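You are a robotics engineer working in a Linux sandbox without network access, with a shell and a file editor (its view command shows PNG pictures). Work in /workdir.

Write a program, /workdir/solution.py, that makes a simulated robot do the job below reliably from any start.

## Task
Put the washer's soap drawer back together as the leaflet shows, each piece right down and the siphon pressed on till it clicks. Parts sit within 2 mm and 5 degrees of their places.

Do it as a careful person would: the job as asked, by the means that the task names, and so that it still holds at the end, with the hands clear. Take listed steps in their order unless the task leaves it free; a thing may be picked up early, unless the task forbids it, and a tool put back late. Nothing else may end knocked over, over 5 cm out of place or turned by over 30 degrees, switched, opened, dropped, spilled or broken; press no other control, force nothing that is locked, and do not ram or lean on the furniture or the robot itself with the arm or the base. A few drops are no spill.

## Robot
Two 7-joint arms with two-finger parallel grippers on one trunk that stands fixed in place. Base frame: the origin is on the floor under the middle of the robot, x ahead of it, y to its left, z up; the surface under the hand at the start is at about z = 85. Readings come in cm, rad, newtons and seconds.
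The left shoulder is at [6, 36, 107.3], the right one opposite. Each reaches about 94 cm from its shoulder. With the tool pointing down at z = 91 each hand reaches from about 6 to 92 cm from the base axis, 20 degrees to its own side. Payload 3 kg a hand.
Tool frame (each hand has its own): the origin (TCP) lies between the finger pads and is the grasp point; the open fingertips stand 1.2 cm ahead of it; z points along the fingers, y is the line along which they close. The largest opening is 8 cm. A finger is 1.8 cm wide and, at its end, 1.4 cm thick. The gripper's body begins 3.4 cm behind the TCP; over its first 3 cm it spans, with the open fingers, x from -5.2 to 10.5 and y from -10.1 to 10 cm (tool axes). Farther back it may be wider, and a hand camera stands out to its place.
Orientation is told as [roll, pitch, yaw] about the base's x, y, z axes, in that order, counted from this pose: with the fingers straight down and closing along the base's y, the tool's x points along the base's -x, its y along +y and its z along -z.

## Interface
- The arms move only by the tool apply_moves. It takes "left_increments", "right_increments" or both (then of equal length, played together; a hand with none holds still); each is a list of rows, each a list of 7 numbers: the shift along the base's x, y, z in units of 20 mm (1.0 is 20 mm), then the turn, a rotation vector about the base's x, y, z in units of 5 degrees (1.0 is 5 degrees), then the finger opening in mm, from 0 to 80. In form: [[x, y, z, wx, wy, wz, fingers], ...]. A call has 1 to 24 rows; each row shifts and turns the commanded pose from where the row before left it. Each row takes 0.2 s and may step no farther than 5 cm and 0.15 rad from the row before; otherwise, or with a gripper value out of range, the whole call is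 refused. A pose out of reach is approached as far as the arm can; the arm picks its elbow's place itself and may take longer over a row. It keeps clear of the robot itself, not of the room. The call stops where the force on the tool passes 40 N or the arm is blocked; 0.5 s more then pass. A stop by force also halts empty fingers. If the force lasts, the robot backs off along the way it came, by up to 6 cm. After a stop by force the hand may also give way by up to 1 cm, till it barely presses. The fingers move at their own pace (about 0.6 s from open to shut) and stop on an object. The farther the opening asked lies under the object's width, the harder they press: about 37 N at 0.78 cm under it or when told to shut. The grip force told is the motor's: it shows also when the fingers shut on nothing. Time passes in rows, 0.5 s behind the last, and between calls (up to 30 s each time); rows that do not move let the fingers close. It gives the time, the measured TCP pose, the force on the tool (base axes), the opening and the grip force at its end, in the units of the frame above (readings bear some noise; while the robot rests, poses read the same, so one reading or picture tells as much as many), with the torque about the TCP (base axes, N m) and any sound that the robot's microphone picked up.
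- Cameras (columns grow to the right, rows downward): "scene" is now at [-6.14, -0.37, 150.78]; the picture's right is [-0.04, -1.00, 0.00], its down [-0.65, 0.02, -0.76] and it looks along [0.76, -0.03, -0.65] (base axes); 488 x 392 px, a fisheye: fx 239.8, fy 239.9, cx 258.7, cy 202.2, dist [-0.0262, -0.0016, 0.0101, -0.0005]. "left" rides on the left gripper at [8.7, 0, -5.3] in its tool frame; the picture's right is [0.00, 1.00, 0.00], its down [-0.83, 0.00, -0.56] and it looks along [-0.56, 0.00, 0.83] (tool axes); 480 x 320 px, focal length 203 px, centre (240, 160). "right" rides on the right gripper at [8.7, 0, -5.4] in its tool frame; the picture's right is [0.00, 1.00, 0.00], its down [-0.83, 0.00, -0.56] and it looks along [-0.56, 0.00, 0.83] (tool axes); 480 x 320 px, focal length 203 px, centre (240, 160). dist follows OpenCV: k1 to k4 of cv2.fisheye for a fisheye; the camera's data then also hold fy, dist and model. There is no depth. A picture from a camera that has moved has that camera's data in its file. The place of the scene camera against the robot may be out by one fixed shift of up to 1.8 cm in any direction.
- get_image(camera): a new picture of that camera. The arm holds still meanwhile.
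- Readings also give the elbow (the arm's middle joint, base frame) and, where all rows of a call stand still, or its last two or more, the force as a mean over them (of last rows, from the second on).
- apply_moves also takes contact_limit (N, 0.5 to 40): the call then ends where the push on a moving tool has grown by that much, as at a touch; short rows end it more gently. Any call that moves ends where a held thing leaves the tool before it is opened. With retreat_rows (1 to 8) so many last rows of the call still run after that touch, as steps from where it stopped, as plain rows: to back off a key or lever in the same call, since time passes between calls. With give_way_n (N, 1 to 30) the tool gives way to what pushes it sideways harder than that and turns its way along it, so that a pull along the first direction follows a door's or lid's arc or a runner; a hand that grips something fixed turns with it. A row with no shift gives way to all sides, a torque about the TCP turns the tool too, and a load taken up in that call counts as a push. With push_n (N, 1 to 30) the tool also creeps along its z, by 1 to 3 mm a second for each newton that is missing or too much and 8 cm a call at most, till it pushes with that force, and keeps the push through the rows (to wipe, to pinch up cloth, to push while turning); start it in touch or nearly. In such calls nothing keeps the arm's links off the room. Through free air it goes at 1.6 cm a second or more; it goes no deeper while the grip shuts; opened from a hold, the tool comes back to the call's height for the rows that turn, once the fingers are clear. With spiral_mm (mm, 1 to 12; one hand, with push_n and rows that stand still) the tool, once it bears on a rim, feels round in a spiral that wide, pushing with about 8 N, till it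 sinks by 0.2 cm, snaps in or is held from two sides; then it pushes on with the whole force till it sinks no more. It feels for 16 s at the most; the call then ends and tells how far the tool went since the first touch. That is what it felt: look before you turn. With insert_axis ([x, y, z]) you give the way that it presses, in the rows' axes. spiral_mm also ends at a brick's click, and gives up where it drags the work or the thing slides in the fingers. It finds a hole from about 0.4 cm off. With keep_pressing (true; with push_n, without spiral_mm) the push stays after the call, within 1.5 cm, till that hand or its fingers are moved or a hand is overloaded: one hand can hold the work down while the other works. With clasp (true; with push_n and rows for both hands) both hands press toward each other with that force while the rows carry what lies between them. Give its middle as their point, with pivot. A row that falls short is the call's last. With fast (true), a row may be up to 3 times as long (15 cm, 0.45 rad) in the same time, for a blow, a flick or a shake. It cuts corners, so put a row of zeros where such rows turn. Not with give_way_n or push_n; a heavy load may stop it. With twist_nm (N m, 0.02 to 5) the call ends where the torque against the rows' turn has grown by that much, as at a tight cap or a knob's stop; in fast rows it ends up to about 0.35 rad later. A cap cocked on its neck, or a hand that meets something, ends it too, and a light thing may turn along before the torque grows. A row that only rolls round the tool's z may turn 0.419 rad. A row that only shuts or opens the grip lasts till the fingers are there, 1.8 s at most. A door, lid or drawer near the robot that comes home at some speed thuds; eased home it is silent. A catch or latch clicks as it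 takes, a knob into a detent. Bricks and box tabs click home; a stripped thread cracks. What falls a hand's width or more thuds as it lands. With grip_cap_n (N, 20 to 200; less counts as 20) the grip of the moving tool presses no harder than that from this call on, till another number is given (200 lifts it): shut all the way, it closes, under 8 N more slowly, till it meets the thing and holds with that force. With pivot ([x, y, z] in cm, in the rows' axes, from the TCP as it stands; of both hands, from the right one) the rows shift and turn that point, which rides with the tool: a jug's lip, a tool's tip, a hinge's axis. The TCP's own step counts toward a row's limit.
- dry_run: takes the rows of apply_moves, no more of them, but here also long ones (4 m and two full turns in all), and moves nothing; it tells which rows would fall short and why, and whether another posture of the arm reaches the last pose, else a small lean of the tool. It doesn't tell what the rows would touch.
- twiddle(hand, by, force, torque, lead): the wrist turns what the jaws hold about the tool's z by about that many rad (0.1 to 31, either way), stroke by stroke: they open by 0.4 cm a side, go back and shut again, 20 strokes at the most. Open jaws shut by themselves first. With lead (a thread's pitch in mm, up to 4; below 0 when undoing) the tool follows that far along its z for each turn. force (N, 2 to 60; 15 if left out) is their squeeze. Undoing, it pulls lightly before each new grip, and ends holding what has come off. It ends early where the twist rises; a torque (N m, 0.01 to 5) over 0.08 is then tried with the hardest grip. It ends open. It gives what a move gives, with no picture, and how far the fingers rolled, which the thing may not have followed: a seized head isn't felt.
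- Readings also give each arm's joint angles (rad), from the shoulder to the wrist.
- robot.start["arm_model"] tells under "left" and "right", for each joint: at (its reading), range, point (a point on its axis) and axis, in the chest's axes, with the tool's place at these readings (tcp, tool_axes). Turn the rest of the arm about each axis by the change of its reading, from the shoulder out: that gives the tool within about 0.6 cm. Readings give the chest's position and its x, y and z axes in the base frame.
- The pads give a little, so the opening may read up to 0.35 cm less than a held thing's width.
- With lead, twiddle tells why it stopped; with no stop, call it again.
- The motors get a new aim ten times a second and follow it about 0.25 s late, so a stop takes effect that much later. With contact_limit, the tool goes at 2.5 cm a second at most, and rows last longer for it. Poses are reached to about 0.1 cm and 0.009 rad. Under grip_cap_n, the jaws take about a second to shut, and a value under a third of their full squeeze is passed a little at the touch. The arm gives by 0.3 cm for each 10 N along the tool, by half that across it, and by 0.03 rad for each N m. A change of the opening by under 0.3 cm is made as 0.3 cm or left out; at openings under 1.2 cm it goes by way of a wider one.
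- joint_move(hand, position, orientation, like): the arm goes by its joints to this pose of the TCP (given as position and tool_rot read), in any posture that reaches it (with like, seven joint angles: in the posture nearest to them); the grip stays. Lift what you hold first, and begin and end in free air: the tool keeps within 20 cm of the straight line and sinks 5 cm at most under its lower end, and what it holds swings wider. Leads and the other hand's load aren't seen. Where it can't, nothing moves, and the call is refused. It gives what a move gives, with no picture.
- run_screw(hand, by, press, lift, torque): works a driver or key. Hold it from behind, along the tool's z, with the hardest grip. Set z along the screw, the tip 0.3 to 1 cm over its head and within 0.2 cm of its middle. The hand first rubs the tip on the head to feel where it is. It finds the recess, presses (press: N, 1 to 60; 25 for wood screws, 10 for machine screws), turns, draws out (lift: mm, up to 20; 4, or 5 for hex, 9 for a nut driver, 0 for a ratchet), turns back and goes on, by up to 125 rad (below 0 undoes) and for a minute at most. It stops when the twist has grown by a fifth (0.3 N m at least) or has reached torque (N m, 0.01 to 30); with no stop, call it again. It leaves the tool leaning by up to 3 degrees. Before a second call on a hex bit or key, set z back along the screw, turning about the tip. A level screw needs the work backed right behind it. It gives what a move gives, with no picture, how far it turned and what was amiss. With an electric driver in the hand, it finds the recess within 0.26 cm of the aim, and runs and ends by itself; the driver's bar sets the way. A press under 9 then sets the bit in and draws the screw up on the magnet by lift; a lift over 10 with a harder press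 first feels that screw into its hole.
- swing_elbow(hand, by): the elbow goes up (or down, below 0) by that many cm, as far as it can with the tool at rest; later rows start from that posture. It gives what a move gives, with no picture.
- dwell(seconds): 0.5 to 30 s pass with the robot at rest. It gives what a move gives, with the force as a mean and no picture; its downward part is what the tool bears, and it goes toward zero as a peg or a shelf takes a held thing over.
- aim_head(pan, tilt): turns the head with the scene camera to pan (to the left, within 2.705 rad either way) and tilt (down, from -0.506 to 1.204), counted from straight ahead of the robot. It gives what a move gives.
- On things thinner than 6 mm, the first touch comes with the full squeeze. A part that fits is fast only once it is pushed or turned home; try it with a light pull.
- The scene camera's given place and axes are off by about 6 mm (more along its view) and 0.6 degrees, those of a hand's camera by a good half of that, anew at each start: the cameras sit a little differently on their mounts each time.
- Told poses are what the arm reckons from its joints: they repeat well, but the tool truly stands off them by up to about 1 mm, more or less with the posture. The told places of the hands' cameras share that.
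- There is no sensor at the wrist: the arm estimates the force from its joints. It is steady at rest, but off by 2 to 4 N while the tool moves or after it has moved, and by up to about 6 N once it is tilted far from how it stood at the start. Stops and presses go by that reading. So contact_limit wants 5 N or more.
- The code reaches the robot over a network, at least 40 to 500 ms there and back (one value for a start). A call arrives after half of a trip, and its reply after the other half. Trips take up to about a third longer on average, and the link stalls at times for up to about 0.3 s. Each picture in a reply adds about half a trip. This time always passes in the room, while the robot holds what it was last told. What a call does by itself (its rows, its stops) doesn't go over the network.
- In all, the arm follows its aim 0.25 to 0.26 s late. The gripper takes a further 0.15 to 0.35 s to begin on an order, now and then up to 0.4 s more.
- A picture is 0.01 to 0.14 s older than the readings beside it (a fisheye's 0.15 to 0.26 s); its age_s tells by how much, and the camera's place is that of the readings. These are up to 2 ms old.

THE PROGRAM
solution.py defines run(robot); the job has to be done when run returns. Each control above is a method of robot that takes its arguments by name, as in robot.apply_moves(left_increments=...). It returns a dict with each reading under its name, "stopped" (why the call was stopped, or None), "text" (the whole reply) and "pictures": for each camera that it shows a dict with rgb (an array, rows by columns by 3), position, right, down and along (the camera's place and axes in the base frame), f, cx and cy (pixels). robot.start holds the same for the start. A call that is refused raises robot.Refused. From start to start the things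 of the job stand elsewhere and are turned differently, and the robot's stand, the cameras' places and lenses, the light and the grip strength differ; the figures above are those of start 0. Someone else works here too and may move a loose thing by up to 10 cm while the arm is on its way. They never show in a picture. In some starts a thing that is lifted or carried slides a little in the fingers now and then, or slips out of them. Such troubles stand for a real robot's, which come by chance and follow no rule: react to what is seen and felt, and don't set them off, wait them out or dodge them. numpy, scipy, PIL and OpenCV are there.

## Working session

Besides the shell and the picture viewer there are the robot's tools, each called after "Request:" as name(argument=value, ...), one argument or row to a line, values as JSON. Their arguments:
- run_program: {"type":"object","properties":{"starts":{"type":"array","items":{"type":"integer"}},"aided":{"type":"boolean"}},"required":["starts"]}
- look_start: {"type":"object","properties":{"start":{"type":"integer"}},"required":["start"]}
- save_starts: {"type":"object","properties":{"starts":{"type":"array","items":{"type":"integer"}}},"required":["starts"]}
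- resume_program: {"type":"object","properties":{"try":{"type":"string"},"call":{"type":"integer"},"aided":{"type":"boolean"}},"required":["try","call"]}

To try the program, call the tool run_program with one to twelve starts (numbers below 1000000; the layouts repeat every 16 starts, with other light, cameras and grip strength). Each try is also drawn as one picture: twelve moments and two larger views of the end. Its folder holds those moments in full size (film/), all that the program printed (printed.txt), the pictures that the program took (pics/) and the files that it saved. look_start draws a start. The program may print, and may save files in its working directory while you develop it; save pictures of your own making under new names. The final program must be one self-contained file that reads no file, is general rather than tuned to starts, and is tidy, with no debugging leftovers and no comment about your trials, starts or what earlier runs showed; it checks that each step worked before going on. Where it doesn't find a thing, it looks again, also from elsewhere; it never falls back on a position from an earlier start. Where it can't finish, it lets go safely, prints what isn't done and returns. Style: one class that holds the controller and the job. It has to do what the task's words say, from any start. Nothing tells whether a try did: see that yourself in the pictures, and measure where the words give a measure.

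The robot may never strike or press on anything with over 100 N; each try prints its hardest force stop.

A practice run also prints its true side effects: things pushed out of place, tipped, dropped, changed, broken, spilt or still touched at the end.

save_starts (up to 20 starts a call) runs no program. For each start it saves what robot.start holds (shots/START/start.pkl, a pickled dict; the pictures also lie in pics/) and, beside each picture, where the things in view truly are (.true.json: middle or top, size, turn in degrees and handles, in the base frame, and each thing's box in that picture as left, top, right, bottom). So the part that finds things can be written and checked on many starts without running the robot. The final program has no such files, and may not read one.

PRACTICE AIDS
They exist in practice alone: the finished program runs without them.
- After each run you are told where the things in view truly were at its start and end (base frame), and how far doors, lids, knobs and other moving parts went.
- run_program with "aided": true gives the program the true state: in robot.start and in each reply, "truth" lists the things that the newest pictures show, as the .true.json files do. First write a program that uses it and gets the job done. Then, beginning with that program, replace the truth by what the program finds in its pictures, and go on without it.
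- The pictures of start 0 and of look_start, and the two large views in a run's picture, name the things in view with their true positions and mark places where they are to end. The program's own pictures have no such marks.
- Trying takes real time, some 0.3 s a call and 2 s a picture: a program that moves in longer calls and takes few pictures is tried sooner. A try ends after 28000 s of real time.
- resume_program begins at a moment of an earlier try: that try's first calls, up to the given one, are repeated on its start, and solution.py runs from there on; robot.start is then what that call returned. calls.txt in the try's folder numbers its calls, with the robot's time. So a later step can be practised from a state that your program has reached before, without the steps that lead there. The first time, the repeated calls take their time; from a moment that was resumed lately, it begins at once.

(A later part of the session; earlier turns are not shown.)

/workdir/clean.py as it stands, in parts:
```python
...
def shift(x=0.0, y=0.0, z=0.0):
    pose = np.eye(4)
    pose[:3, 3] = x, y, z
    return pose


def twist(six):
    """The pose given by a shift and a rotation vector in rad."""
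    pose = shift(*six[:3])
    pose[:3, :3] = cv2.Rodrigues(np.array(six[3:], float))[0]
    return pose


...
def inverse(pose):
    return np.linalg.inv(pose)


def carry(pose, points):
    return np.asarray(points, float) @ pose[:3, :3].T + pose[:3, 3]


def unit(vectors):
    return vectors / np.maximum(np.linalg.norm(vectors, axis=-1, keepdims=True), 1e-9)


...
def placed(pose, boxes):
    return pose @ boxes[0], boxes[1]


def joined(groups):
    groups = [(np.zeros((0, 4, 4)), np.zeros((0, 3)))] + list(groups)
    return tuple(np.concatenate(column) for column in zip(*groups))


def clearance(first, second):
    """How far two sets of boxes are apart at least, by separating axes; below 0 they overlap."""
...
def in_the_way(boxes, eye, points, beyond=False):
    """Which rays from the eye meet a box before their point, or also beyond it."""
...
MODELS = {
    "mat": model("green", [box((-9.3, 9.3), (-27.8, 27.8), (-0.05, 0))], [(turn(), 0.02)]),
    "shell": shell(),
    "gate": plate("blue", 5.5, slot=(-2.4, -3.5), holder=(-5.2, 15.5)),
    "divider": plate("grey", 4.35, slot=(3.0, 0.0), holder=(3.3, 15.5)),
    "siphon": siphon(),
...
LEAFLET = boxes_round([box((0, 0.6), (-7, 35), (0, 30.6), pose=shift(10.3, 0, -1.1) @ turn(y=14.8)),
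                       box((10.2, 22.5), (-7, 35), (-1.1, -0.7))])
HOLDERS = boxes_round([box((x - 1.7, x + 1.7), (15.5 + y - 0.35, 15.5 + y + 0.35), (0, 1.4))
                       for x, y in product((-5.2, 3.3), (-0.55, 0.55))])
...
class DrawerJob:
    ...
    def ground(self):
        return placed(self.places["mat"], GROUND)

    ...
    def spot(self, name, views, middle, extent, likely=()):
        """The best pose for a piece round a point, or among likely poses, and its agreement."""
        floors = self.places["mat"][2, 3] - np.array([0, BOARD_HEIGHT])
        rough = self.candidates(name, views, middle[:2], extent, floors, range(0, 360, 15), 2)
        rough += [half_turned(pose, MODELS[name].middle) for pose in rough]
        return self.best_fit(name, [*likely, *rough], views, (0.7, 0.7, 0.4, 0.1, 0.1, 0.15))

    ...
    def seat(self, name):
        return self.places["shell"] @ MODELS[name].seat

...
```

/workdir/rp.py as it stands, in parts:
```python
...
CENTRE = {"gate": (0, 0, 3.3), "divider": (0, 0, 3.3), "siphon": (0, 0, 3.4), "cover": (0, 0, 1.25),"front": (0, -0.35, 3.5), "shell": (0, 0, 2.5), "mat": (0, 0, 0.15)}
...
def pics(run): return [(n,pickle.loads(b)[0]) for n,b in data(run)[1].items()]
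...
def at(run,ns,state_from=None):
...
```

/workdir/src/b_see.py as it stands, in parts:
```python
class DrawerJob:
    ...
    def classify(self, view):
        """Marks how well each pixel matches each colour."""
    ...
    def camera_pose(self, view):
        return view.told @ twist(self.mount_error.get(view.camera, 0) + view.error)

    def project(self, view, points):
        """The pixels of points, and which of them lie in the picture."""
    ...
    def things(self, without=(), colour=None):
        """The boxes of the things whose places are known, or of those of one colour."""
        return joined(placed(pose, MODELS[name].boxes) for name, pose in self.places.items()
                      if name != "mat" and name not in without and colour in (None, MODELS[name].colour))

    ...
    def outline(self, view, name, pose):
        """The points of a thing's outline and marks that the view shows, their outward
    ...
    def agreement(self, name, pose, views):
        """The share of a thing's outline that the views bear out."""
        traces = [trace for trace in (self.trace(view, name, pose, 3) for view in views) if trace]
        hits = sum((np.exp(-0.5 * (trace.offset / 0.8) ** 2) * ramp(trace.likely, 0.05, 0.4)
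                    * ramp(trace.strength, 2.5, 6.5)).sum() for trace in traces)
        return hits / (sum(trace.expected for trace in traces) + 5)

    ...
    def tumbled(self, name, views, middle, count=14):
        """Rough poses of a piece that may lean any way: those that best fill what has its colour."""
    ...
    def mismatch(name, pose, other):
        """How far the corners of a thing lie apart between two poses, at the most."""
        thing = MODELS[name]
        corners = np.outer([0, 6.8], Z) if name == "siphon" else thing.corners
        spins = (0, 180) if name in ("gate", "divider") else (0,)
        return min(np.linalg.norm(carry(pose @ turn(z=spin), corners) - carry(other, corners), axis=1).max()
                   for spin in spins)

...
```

View /workdir/v/a.png

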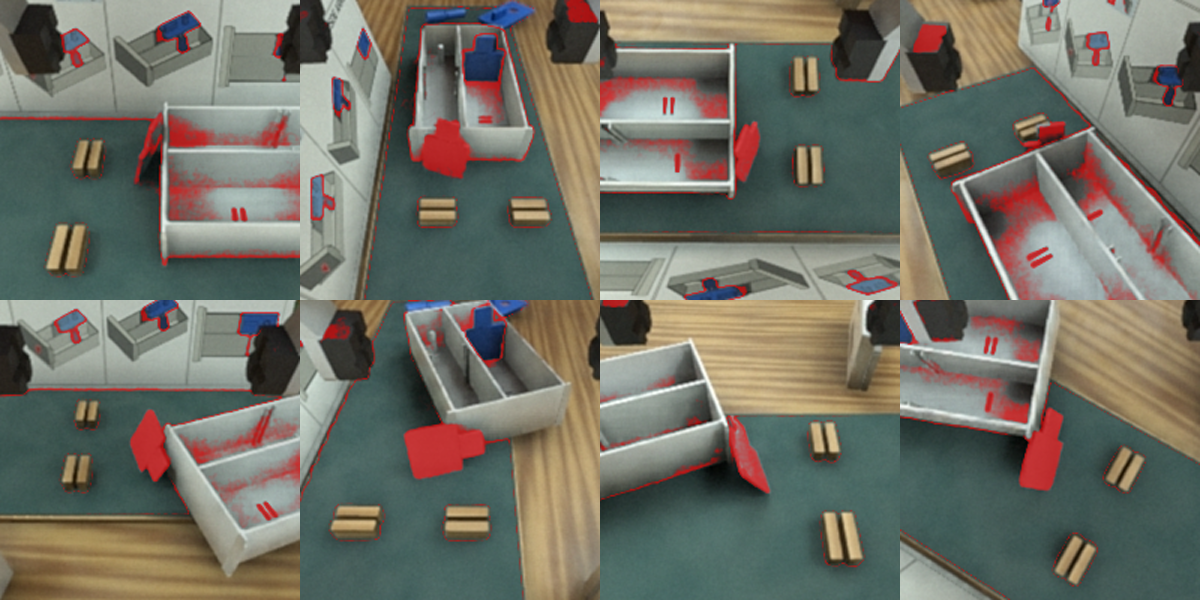

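```bash
cd /workdir && cat > t_search.py <<'EOF'
"""search bench: real first looks of each SEARCH (real), or pieces painted into real views (syn N)"""
import glob,re,sys,time,copy
from rp import *
def sets(minrun=14):
    for d in sorted(glob.glob('runs/*_start*')):
        run=tuple(map(int,re.findall(r'\d+',d)))
        if run[0]<minrun or run in((14,8),) or not glob.glob(d+'/snaps.pkl'): continue
        ps=[n for n,c in pics(run)]
        for k,m in enumerate(re.finditer(r'#(\d+) t=\d+ SEARCH (\w+)',open(d+'/dev.txt').read())):
            if run in((15,22),(15,10)) and k>4: break
            yield run,m[2],[n for n in ps if n>int(m[1])][:4]
def find(j,name,views,area):
    return j.spot(name,views,area,(20,20),[j.seat(name)]+j.tumbled(name,views,area))
def paint(j,v,name,pose,rng):
    H,W=v.picture['rgb'].shape[:2]; cam=j.camera_pose(v); p=v.picture; K=3
    q=j.project(v,carry(pose,MODELS[name].corners))[0]; a=np.maximum(q.min(0)-2,0).astype(int); b=np.minimum(q.max(0)+3,[W,H]).astype(int)
    if (b<=a).any(): return
    uu,vv=np.meshgrid(np.arange(a[0]*K,b[0]*K)/K+.5/K,np.arange(a[1]*K,b[1]*K)/K+.5/K)
    rays=np.column_stack([(uu.ravel()-p['cx'])/p['f'],(vv.ravel()-p['cy'])/p['f'],np.ones(uu.size)])@cam[:3,:3].T
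    eye=cam[:3,3]; e=carry(inverse(pose),eye); r=rays@pose[:3,:3]; depth=np.full(len(r),np.inf); nz=np.zeros(len(r))
    for pl in MODELS[name].hulls:
        pace=r@pl[:,:3].T; at=-(pl[:,:3]@e+pl[:,3])/np.where(pace==0,1e-12,pace); ent=np.where(pace<0,at,0); en=ent.max(1)
        hit=(en<np.where(pace>=0,at,np.inf).min(1))&(en<depth); depth[hit]=en[hit]; nz[hit]=(pl[ent.argmax(1),:3]@pose[2,:3])[hit]
    ok=np.isfinite(depth); pts=eye+rays[ok]*depth[ok,None]
    ok[ok]=~in_the_way(joined([v.hands,j.things([name]),placed(j.places['mat'],HOLDERS),placed(j.places['mat'],LEAFLET)]),eye,pts+.24*unit(pts-eye))
    base={'blue':(40,88,175),'grey':(76,86,95),'white':(140,155,157)}[MODELS[name].colour]
    col=np.outer(1+.35*nz,base)/j.gain[v.camera]*ok[:,None]
    sh=uu.shape; f=lambda x:cv2.GaussianBlur(cv2.resize(np.float32(x),(sh[1]//K,sh[0]//K),interpolation=cv2.INTER_AREA),(0,0),.6)
    al=f(ok.reshape(sh))[...,None]; im=p['rgb'].astype(float); im[a[1]:b[1],a[0]:b[0]]=im[a[1]:b[1],a[0]:b[0]]*(1-al)+f(col.reshape(*sh,3))+al*rng.normal(0,2,al.shape[:2]+(3,))
    v.picture=dict(p,rgb=np.uint8(np.clip(im,0,255))); j.classify(v)
def dropped(j,name,area,rng):
    solid=joined([j.ground(),j.things([name]),placed(j.places['mat'],HOLDERS)])
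    while True:
        pose=twist([*area[:2]+rng.uniform(-6,6,2),100,*Rotation.random(random_state=rng).as_rotvec()])@shift(*-MODELS[name].middle)
        while (c:=clearance(placed(pose,MODELS[name].boxes),solid))>.03: pose=shift(z=-c)@pose
        if clearance(placed(pose,MODELS[name].boxes),placed(j.places['mat'],LEAFLET))>0: return pose
if __name__=='__main__':
    if sys.argv[1]=='real':
        for run,name,ns in sets(int(sys.argv[2])):
            j,views=at(run,ns)
            if name not in j.last_seen: continue
            t=time.time(); pose,ag=find(j,name,views,np.r_[j.last_seen[name][:2],87]); tr=views[-1].truth[name]
            e=np.linalg.norm(carry(pose,CENTRE[name])-tr['centre']) if ag else 99
            print(f"{run[1]}{name[:3]} {ag:.2f}/{e:.1f}",'BAD' if e>.6 or ag<.6 else '',end=' | ',flush=True)
    else:
        rng=np.random.default_rng(1); res={}
        pool=[((15,8),[n for n,c in pics((15,8))][k:k+3]) for k in (4,10)]+[((15,18),[n for n,c in pics((15,18))][k:k+3]) for k in (2,5,8,11)]+[((15,21),[n for n,c in pics((15,21))][k:k+3]) for k in (5,11)]
        for i in range(int(sys.argv[2])):
            name=sys.argv[3].split(',')[i%len(sys.argv[3].split(','))]; run,ns=pool[rng.integers(len(pool))]
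            j,views=at(run,ns,state_from=[n for n,c in pics(run)][14])
            j.places['other']=j.places.pop(name); MODELS['other']=MODELS[name]
            a=views[0].told; area=a[:3,3]+a[:3,2]*(88-a[2,3])/a[2,2]
            true=dropped(j,name,area,rng)
            for v in views: paint(j,v,name,true,rng)
            t=time.time(); pose,ag=find(j,name,views,area); e=j.mismatch(name,pose,true) if ag else 99; ta=j.agreement(name,true,views)
            res.setdefault(name,[]).append(e<.6)
            if e>.6: print(i,name,f'got {ag:.2f} e {e:.1f} true {ta:.2f} n {sum(len(j.outline(v,name,true)[0]) for v in views)}',carry(inverse(j.places['shell'])@true,MODELS[name].middle).round())
        print({k:f'{sum(v)}/{len(v)}' for k,v in res.items()},f'{time.time()-t:.1f}s each')
EOF
timeout 560 python3 t_search.py syn 40 gate,divider,siphon,cover,front
```

```text
1 divider got 0.57 e 6.3 true 0.68 n 144 [-5. -9.  7.]
4 front got 0.85 e 31.3 true 0.88 n 159 [-6. -9. 12.]
5 gate got 0.02 e 17.8 true 0.95 n 151 [ -4. -16.   3.]
9 front got 0.84 e 24.6 true 0.87 n 149 [-0. 20. 12.]
11 divider got 0.14 e 11.9 true 0.83 n 136 [-3. -1.  4.]
19 front got 0.80 e 21.9 true 0.85 n 39 [ 2.  5. 11.]
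20 gate got 0.21 e 10.2 true 0.95 n 149 [-4.  9.  7.]
21 divider got 0.48 e 8.8 true 0.76 n 134 [ -5. -11.   4.]
24 front got 0.75 e 27.4 true 0.82 n 56 [ 2. -0. 13.]
29 front got 0.09 e 18.7 true 0.91 n 240 [ -2. -15.   8.]
34 front got 0.77 e 20.5 true 0.75 n 30 [1. 0. 7.]
36 divider got 0.30 e 8.9 true 0.85 n 127 [-4. 18.  5.]
39 front got 0.42 e 14.3 true 0.93 n 136 [-2. 14. 10.]
{'gate': '6/8', 'divider': '4/8', 'siphon': '8/8', 'cover': '8/8', 'front': '1/8'} 5.2s each
```

```bash
cd /workdir; ls; wc -l src/*.py; cat build.sh
```

```text
base.py
build.sh
cal0.pkl
cal0.py
clean.py
dv.sh
e1.py
e2.py
e3.py
e4.py
e5.py
e6.py
ed.py
ev.sh
layouts.py
lg.py
meas.py
mont.py
pics
rp.py
runs
shape.py
shots
solution.py
src
src_v012
src_v015
start0
t1.py
t2.py
t3.py
t4.py
t_board.py
t_col.py
t_drop.py
t_env.py
t_ins.py
t_mat.py
t_nook.py
t_plan.py
t_push.py
t_search.py
t_seat.py
t_why.py
truth_table.py
v
  392 src/a_geo.py
  328 src/b_see.py
  255 src/c_move.py
  603 src/d_job.py
  150 src/dev.py
 1728 total
#!/bin/bash
# ./build.sh [dev]  -> solution.py
cd /workdir
cat src/a_geo.py src/b_see.py src/c_move.py src/d_job.py > solution.py
cp solution.py clean.py
if [ "$1" = dev ]; then cat src/dev.py >> solution.py; echo "CHAOS = ${2:-0}" >> solution.py; fi
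python3 -c "import ast;ast.parse(open('solution.py').read())" && wc -l solution.py
```

```bash
cd /workdir; cat src/a_geo.py
```

```text
"""Puts a washer's soap drawer back together with two arms and their cameras.

Lengths are in cm and poses are 4 x 4 matrices. Every piece has a model made of convex solids,
with its origin at the middle of its foot and its axes as they lie in the finished drawer. The
models are fitted to the edges in the pictures, and they also keep the hands clear of things.
"""
from itertools import chain, islice, product
from types import SimpleNamespace as Record

import cv2
import numpy as np
from scipy.ndimage import gaussian_filter, gaussian_filter1d
from scipy.spatial import ConvexHull
from scipy.spatial.transform import Rotation


# ---------------------------------------------------------------------------- geometry

X, Y, Z = np.eye(3)


def shift(x=0.0, y=0.0, z=0.0):
    pose = np.eye(4)
    pose[:3, 3] = x, y, z
    return pose


def twist(six):
    """The pose given by a shift and a rotation vector in rad."""
    pose = shift(*six[:3])
    pose[:3, :3] = cv2.Rodrigues(np.array(six[3:], float))[0]
    return pose


def turn(x=0.0, y=0.0, z=0.0):
    """The pose given by a rotation vector in degrees."""
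    return twist(np.radians([0, 0, 0, x, y, z]))


def axes(y, z, origin=(0, 0, 0)):
    """The pose that has these y and z axes."""
    pose = shift(*origin)
    pose[:3, :3] = np.column_stack([np.cross(y, z), y, z])
    return pose


def inverse(pose):
    return np.linalg.inv(pose)


def carry(pose, points):
    return np.asarray(points, float) @ pose[:3, :3].T + pose[:3, 3]


def unit(vectors):
    return vectors / np.maximum(np.linalg.norm(vectors, axis=-1, keepdims=True), 1e-9)


def rotation_vector(pose):
    return Rotation.from_matrix(pose[:3, :3]).as_rotvec()


def heading(vector):
    return np.degrees(np.arctan2(vector[1], vector[0]))


def wrapped(degrees):
    return (degrees + 180) % 360 - 180


def turn_about(point, x=0.0, y=0.0, z=0.0):
    return shift(*point) @ turn(x, y, z) @ shift(*np.negative(point))


def levelled(pose, height):
    """The pose of a thing that stands flat at this height."""
    return shift(*pose[:2, 3], height) @ turn(z=heading(pose[:3, 0]))


def half_turned(pose, middle):
    """The pose turned by 180 degrees about the vertical through a point of its own."""
    return turn_about(carry(pose, middle), z=180) @ pose


def backed_off(tool, distance):
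    """A tool pose raised as nearly straight up as a thing between the fingers allows."""
    return shift(*distance * unit(Z - tool[2, 1] * tool[:3, 1])) @ tool


def ramp(value, low, high):
    return np.clip((value - low) / (high - low), 0, 1)


def spread(start, end, spacing=0.5):
    """Evenly spaced points on a line, and the line's direction at each."""
    start, end = np.array(start, float), np.array(end, float)
    count = max(1, round(np.linalg.norm(end - start) / spacing))
    points = start + (np.arange(count)[:, None] + 0.5) / count * (end - start)
    return points, np.tile(unit(end - start), (count, 1))


def box(xs, ys, zs, bevel=0.0, pose=np.eye(4)):
    """A solid, given by its corners and by the pose that they are counted from."""
    corners = np.array(list(product(xs, ys, zs)), float)
    if bevel:
        inward = bevel * np.sign(corners.mean(0) - corners)
        corners = np.vstack([corners + inward * (1 - np.eye(3)[k]) for k in range(3)])
    return corners, pose


def ring(radius, z, count=24):
    angles = np.arange(count) * 2 * np.pi / count
    return np.column_stack([radius * np.cos(angles), radius * np.sin(angles), np.full(count, z)])


def rod(radius, low, high, bevel=0.08):
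    rings = [ring(radius - bevel, low), ring(radius, low + bevel),
             ring(radius, high - bevel), ring(radius - bevel, high)]
    return np.vstack(rings), np.eye(4)


def boxes_round(solids):
    """The bounding boxes of solids, as their poses and their half sizes."""
    frames = [pose @ shift(*(points.min(0) + points.max(0)) / 2) for points, pose in solids]
    return np.array(frames), np.array([np.ptp(points, axis=0) / 2 for points, _ in solids])


def placed(pose, boxes):
    return pose @ boxes[0], boxes[1]


def joined(groups):
    groups = [(np.zeros((0, 4, 4)), np.zeros((0, 3)))] + list(groups)
    return tuple(np.concatenate(column) for column in zip(*groups))


def clearance(first, second):
    """How far two sets of boxes are apart at least, by separating axes; below 0 they overlap."""
    (frames_a, half_a), (frames_b, half_b) = first, second
    if not len(half_a) or not len(half_b):
        return np.inf
    relative = np.linalg.inv(frames_a)[:, None] @ frames_b[None]
    rot, offset = relative[..., :3, :3], relative[..., :3, 3]
    by_a = abs(offset) - half_a[:, None] - np.einsum("nmij,mj->nmi", abs(rot), half_b)
    by_b = (abs(np.einsum("nmij,nmi->nmj", rot, offset)) - half_b[None]
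            - np.einsum("nmij,ni->nmj", abs(rot), half_a))
    apart = np.maximum(by_a.max(2), by_b.max(2))
    a, b = np.nonzero(apart < 2.0)
    if len(a):
        rot, offset = rot[a, b], offset[a, b]
        lines = np.cross(np.eye(3)[None, :, None], rot.transpose(0, 2, 1)[:, None])
        lines = lines.reshape(-1, 9, 3)
        length = np.linalg.norm(lines, axis=2)
        by_edges = (abs(lines @ offset[..., None]) - abs(lines) @ half_a[a, :, None]
                    - abs(lines @ rot) @ half_b[b, :, None])[..., 0] / np.maximum(length, 1e-6)
        apart[a, b] = np.maximum(apart[a, b], np.where(length > 0.01, by_edges, -np.inf).max(1))
    return apart.min()


def in_the_way(boxes, eye, points, beyond=False):
    """Which rays from the eye meet a box before their point, or also beyond it."""
    rays = (points - eye).astype(np.float32)
    end = np.inf if beyond else 1 - 0.25 / np.linalg.norm(rays, axis=1)
    met = np.zeros(len(points), bool)
    for frame, half in zip(*boxes):
        rot = frame[:3, :3].astype(np.float32)
        start = (eye - frame[:3, 3]) @ rot
        pace = 1 / (rot.T @ rays.T + 1e-12)
        middle, span = -start[:, None] * pace, half[:, None] * abs(pace)
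        enter, leave = (middle - span).max(0), (middle + span).min(0)
        met |= (enter < leave) & (enter < end) & (leave > 0)
    return met


def pierces(hulls, eye, points):
    """Which endless rays from the eye through the points meet one of these convex solids."""
    met = np.zeros(len(points), bool)
    for planes in hulls:
        pace = (points - eye) @ planes[:, :3].T
        at = -(planes[:, :3] @ eye + planes[:, 3]) / np.where(pace == 0, 1e-12, pace)
        enter = np.where(pace < 0, at, 0).max(1)
        met |= enter < np.where(pace >= 0, at, np.inf).min(1)
    return met


# ---------------------------------------------------------------------------- models

# The robot: the side of each arm, and the hand in its tool frame.
SIDES = {"left": 1, "right": -1}
OTHER = {"left": "right", "right": "left"}
DOWN = turn(y=180)
FINGER = boxes_round([box((-0.9, 0.9), (0, 1.45), (-0.5, 1.2)), box((-1, 1), (0.8, 2.05), (-1.4, -0.5)),
                      box((-1.1, 1.1), (1, 2.65), (-3.6, -1.4))])
PALM = boxes_round([box((-2, 2), (-9.4, 9.4), (-4.6, -3.45)), box((-2.3, 2.3), (-10.1, 10.1), (-10.5, -4.4)),
                    box((-1.25, 1.25), (-1.5, 1.5), (-1.25, 1.25), pose=shift(9.2, 0, -6.6) @ turn(y=-34)),
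                    box((2, 8.5), (-1.4, 1.4), (-10, -7)), box((-5.3, -2), (-2, 2), (-8.2, -4.2)),
                    box((-4.6, 4.6), (-4.6, 4.6), (-27, -9.5)), box((4, 9.5), (-4, 4), (-19, -12.5))])
WIDE_OPEN, NEARLY_SHUT = 8.0, 1.3
FINGERTIP = box((-0.9, 0.9), (0, 1.45), (0, 1.2))[0]


def fingers(gap):
    return joined(placed(turn(z=way) @ shift(y=gap / 2), FINGER) for way in (0, 180))


def hand_boxes(pose, gap):
    return placed(pose, joined([fingers(gap), PALM]))


def model(colour, solids, rests, lines=(), hole=None, bulk=None, grasps=(), **more):
    """A thing's solids and the points on its edges, each with the normals of its two faces.

    rests: the ways it can lie, each a turn and the height of its most telling cross section.
    lines: thin marks on it, each from a point to a point, and 1 if light or -1 if dark.
    hole: the middle, radius and depth of a round hole through a plate.
    bulk: the solids that stand for it when room is reckoned, if not its own.
    """
    hulls, edges = [], []
    for points, _ in solids:
        hull = ConvexHull(points)
        hulls.append(np.unique(hull.equations.round(6), axis=0))
        for face, neighbours in enumerate(hull.neighbors):
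            for other in neighbours[neighbours > face]:
                normals = hull.equations[[face, other], :3]
                if normals[0] @ normals[1] < 0.9999:
                    ends = points[np.intersect1d(hull.simplices[face], hull.simplices[other])]
                    if np.linalg.norm(ends[0] - ends[1]) > 0.19:
                        edges += [(*spot, normals, False) for spot in zip(*spread(*ends))]
    if hole:
        middle, radius, depth = hole
        for way, up in product(ring(1.0, 0.0), (-1, 1)):
            edges.append((middle + radius * way + up * depth / 2 * Z, np.cross(Z, way),
                          np.array([-way, up * Z]), True))
    points, along, normals, inner = map(np.array, zip(*edges))
    marks = [(*spot, sign) for start, end, sign in lines for spot in zip(*spread(start, end, 0.4))]
    boxes, corners = boxes_round(bulk or solids), np.vstack([corners for corners, _ in solids])
    return Record(colour=colour, hulls=hulls, boxes=boxes, rests=rests, corners=corners,
                  middle=(corners.min(0) + corners.max(0)) / 2,
                  points=points, along=along, normals=normals, inner=inner,
                  marks=[np.array(column) for column in zip(*marks)],
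                  grasps=[grasp for grasp in grasps if clearance(placed(grasp.pose, PALM), boxes) > 0.4], **more)


def pinches(tip, closing, approach, width, leans, cost=0.0, final=False, on_ground=False):
    """Grasps whose fingertips reach to tip, leaning about the closing line, both ways round.

    final: the piece can be fitted when held so. on_ground: the fingertips may touch the table."""
    grasps = []
    for lean, way in product(leans, (1, -1)):
        base = axes(way * np.array(closing), approach, tip)
        sin, cos = np.sin(np.radians(lean)), np.cos(np.radians(lean))
        pose = base @ shift(-0.35 * sin, 0, -1.2 * cos - 0.9 * abs(sin)) @ turn(y=lean)
        grasps.append(Record(pose=pose, width=width, final=final, on_ground=on_ground, cost=cost, becomes=None))
    return grasps


def askew(grasps, axis, angles):
    """Grasps for tight places: turned about an axis, so that the jaws swing the piece into line."""
    return [Record(pose=turn_about(carry(grasp.pose, 0.35 * Z), *way * angle * axis) @ grasp.pose,
                   width=grasp.width / np.cos(np.radians(angle)) + 1.8 * np.tan(np.radians(angle)),
                   final=False, on_ground=False, cost=grasp.cost + 2 + angle / 10, becomes=grasp)
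            for grasp, angle, way in product(grasps, angles, (1, -1))]


LEANS = (0, -10, 10, -20, 20, -30, 30)
WIDE_LEANS = (0, -15, 15, -30, 30, -42, 42)
FEW_LEANS = (0, -25, 25)


def plate(colour, width, slot, holder):
    grasps = pinches((0, 0, 4.9), Y, -Z, 0.3, LEANS, final=True)
    for side in (1, -1):
        grasps += pinches((0, 0.1 * side, 1.3), X, side * Y, width, (0,), on_ground=True)
        grasps += pinches((0, 0.1 * side, 3.3), Z, side * Y, 6.6, (0,), cost=2, on_ground=True)
        grasps += pinches((side * (width / 2 - 1.4), 0, 1.5), Y, -side * X, 0.3, WIDE_LEANS, cost=1)
    grasps += pinches((0, 0, 1.5), Y, Z, 0.3, WIDE_LEANS, cost=1)
    return model(colour, [box((-width / 2, width / 2), (-0.15, 0.15), (0, 4.45)),
                          box((-1.08, 1.08), (-0.15, 0.15), (4.45, 6.6))],
                 rests=[(turn(x=90), 0.25)], grasps=grasps, seat=shift(*slot, 0.4), entry=4.6,
                 arrivals=[turn(), turn(z=180)], holder=shift(*holder, 0))


def siphon():
    """When it lies, its x axis is taken to point down."""
    grasps = pinches((0, 0, 5.1), Y, -Z, 1.4, WIDE_LEANS[:5], final=True)
    for z, width, cost in ((1.1, 1.8, 0), (2.4, 1.8, 1), (5.7, 1.4, 1)):
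        straight = pinches((0.65, 0, z), Y, X, width, WIDE_LEANS, cost)
        straight += pinches((0.3, 0, z), Y, X, width, (0,), cost + 1.5)
        grasps += straight + askew(straight, X, (15, 30, 45))
        for roll in (turn(z=-8), turn(z=8)):
            grasps += pinches(carry(roll, (0.38, 0, z)), roll[:3, 1], roll[:3, 0], width, WIDE_LEANS[:5], cost + 2)
    grasps += pinches((0.2, 0, 3.4), Z, X, 6.8, WIDE_LEANS, cost=1)
    parts = (0.88, 0, 3.4), (0.68, 3.3, 6.8)
    bulk = [box((-0.95 * radius, 0.95 * radius), (-0.4 * radius, 0.4 * radius), (low, high), pose=turn(z=spin))
            for (radius, low, high), spin in product(parts, (0, 60, 120))]
    return model("blue", [rod(*part) for part in parts], [(turn(y=90), 0.9), (turn(), 3.0)], bulk=bulk,
                 grasps=grasps, seat=shift(3.0, -7.2, 0.6), entry=3.0,
                 arrivals=[turn(z=spin) for spin in range(0, 360, 15)])


def cover():
    """It may arrive with its near edge first, and fall flat when let go."""
    grasps = pinches((0, 2.2, 1.1), X, -Z, 0.8, LEANS, final=True)
    grasps += pinches((0, 2.25, 1.35), Y, -Z, 3.3, LEANS, cost=1.5)
    for y in (-3.2, 3.2):
        grasps += pinches((0, y, 0.15), X, -Z, 5.1, LEANS, cost=2)
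        for roll in (turn(y=-22), turn(y=22)):
            grasps += pinches(carry(shift(0, y, 0.45) @ roll, 0.85 * Z), roll[:3, 0], roll[:3, 2], 4.8,
                              WIDE_LEANS[:5], cost=2, on_ground=True)
    solids = [box((-2.55, 2.55), (-4.75, 4.75), (0.62, 0.84)), box((-1.9, 1.9), (-3.9, 4.3), (0, 0.62)),
              box((-2.23, 2.23), (-3.8, 4.5), (0.2, 0.62)), box((-1.68, 1.68), (-4.55, 4.75), (0.2, 0.62)),
              box((-0.4, 0.4), (0.6, 3.9), (0.8, 2.47), bevel=0.08)]
    rests = [(turn(), 0.8), (turn(y=180 - 37), 1.5), (turn(y=180 + 37), 1.5), (turn(x=197), 1.5)]
    return model("blue", solids, rests, hole=(np.array([0, -1.96, 0.73]), 0.83, 0.22),
                 grasps=grasps, seat=shift(3.0, -5.22, 4.38), entry=2.4,
                 arrivals=[turn_about((-2.3, 0, 0.62), y=-tilt) for tilt in (0, 4, 7, 10)])


def front():
    grasps = []
    for x in (0, -1.2, 1.2, -2.5, 2.5, -4.5, 4.5):
        straight = pinches((x, 0, 5.6), Y, -Z, 1.6, LEANS, cost=abs(x) / 3, final=True)
        grasps += straight + askew(straight[:2], X, (8, 15, 22, 30))
    for x in (-4.5, -2.0, 2.0, 4.5):
        grasps += pinches((x, 0.6, 3.5), Z, Y, 7.0, FEW_LEANS, cost=abs(x) / 4)
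        grasps += pinches((x, -0.9, 3.5), Z, -Y, 7.0, FEW_LEANS, cost=abs(x) / 4)
        grasps += pinches((x, 0, 1.7), Y, Z, 1.6, FEW_LEANS, cost=2)
    solids = [box((-6.8, 6.8), (-0.8, 0.8), (0, 7), bevel=0.22),
              box((-6.6, -5.6), (-1.5, -0.7), (0, 5)), box((5.6, 6.6), (-1.5, -0.7), (0, 5)),
              box((-6.6, 6.6), (-1.5, -0.7), (4.85, 5.2))]
    return model("white", solids, [(turn(), 6.5), (turn(x=90), 2.0), (turn(x=-90), 1.4)],
                 grasps=grasps, seat=shift(0, 10.85, 0.15), entry=4.85, arrivals=[turn()])


def shell():
    solids = [box((x - 0.1, x + 0.1), (-9.8, 9.8), (0.13, 5)) for x in (-5.37, 0.6, 5.37)]
    solids += [box((-5.4, 5.4), (-9.98, -9.8), (0.13, 5)), box((-6.09, 6.09), (9.8, 9.98), (0.15, 4.93)),
               box((-5.3, 5.3), (-9.8, 9.8), (0.15, 0.38)), box((2.6, 3.4), (-7.6, -6.8), (0.3, 3.5))]
    lines = [((x - 0.65, y, 0.4), (x + 0.65, y, 0.4), -1) for x, y in ((3.0, 4.98), (-2.4, 4.34), (-2.4, 3.65))]
    lines.append(((0.56, -9, 4.97), (0.56, 9, 4.97), 1))
    ribs = [box((x - 0.25, x + 0.25), (y - 0.55, y + 0.55), (0.3, 4.8))
            for x, y in ((-5.05, -3.5), (0.25, -3.5), (0.95, 0), (5.05, 0))]
    return model("white", solids, [(turn(), 4.9)], lines, bulk=solids + ribs)


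MODELS = {
    "mat": model("green", [box((-9.3, 9.3), (-27.8, 27.8), (-0.05, 0))], [(turn(), 0.02)]),
    "shell": shell(),
    "gate": plate("blue", 5.5, slot=(-2.4, -3.5), holder=(-5.2, 15.5)),
    "divider": plate("grey", 4.35, slot=(3.0, 0.0), holder=(3.3, 15.5)),
    "siphon": siphon(),
    "cover": cover(),
    "front": front(),
}
ORDER = ("gate", "divider", "siphon", "cover", "front")

# The workplace, counted from the middle of the kit board's mat.
TABLE_HEIGHT = 85.0
BOARD_HEIGHT = 1.1
PASSING_HEIGHT = 8.5
GROUND = boxes_round([box((-60, 60), (-90, 90), (-9, -BOARD_HEIGHT)),
                      box((-9.5, 9.5), (-28, 28), (-9, 0))])
LEAFLET = boxes_round([box((0, 0.6), (-7, 35), (0, 30.6), pose=shift(10.3, 0, -1.1) @ turn(y=14.8)),
                       box((10.2, 22.5), (-7, 35), (-1.1, -0.7))])
HOLDERS = boxes_round([box((x - 1.7, x + 1.7), (15.5 + y - 0.35, 15.5 + y + 0.35), (0, 1.4))
                       for x, y in product((-5.2, 3.3), (-0.55, 0.55))])
KEEP_OUT = boxes_round([box((26, 60), (-90, 90), (-2, 60)),      # shelf and machines along the wall
                        box((21.4, 26), (-45, -22), (-2, 16)),    # the cleaner
                        box((19.4, 22), (-45, -22), (-2, 6)),     # its knobs
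                        box((21.4, 26), (-16.5, 90), (5, 36)),    # the press, and all behind the leaflet
                        box((19.8, 26), (-19, -7), (-2, 2.3)),    # the press's foot
                        box((-2, 29), (-2.2, 2.2), (-2.2, 2.2),   # the press's lever
                            pose=shift(13, -16, 36.4) @ turn(y=39)),
                        box((16, 60), (-90, -45), (-2, 23)),      # till
                        box((-9, 4), (-90, -45), (-2, 2)),        # button tray
                        box((-8, -1), (30.7, 43.5), (-2, 3.2)),   # brush
                        box((-10, 60), (48, 90), (-2, 4)),        # soap and scale
                        box((16, 60), (37, 90), (-2, 20))])       # printer

HOVER = 6.5        # how far short of a grasp the hand stops to look
LOOKING_GAP = 4.0  # the least opening with which the fingers leave the view free
FULL_PUSH = 31.0   # newtons
WOUND_SHOULDER = 1.65  # rad of the first joint, past which the arm would soon meet its stop
GLIMPSED, FOUND, SURE = 0.2, 0.35, 0.6  # shares of a thing's outline that the pictures bear out
HANDOVER_COST, FAILURE_COST = 4.0, 2.0
AMISS = 0.5  # how far from its seat a piece has to be seen for the pictures to be sure of it
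NUDGES = ((0, 0), (0, -0.13), (0, 0.13), (-0.15, 0), (0.15, 0), *product((-0.15, 0.15), (-0.13, 0.13)),
          (0, -0.25), (0, 0.25), (-0.28, 0), (0.28, 0))  # tried in turn where a piece catches
MISHAPS_PER_HOLD = 3
STEPS_PER_PIECE = 36
```

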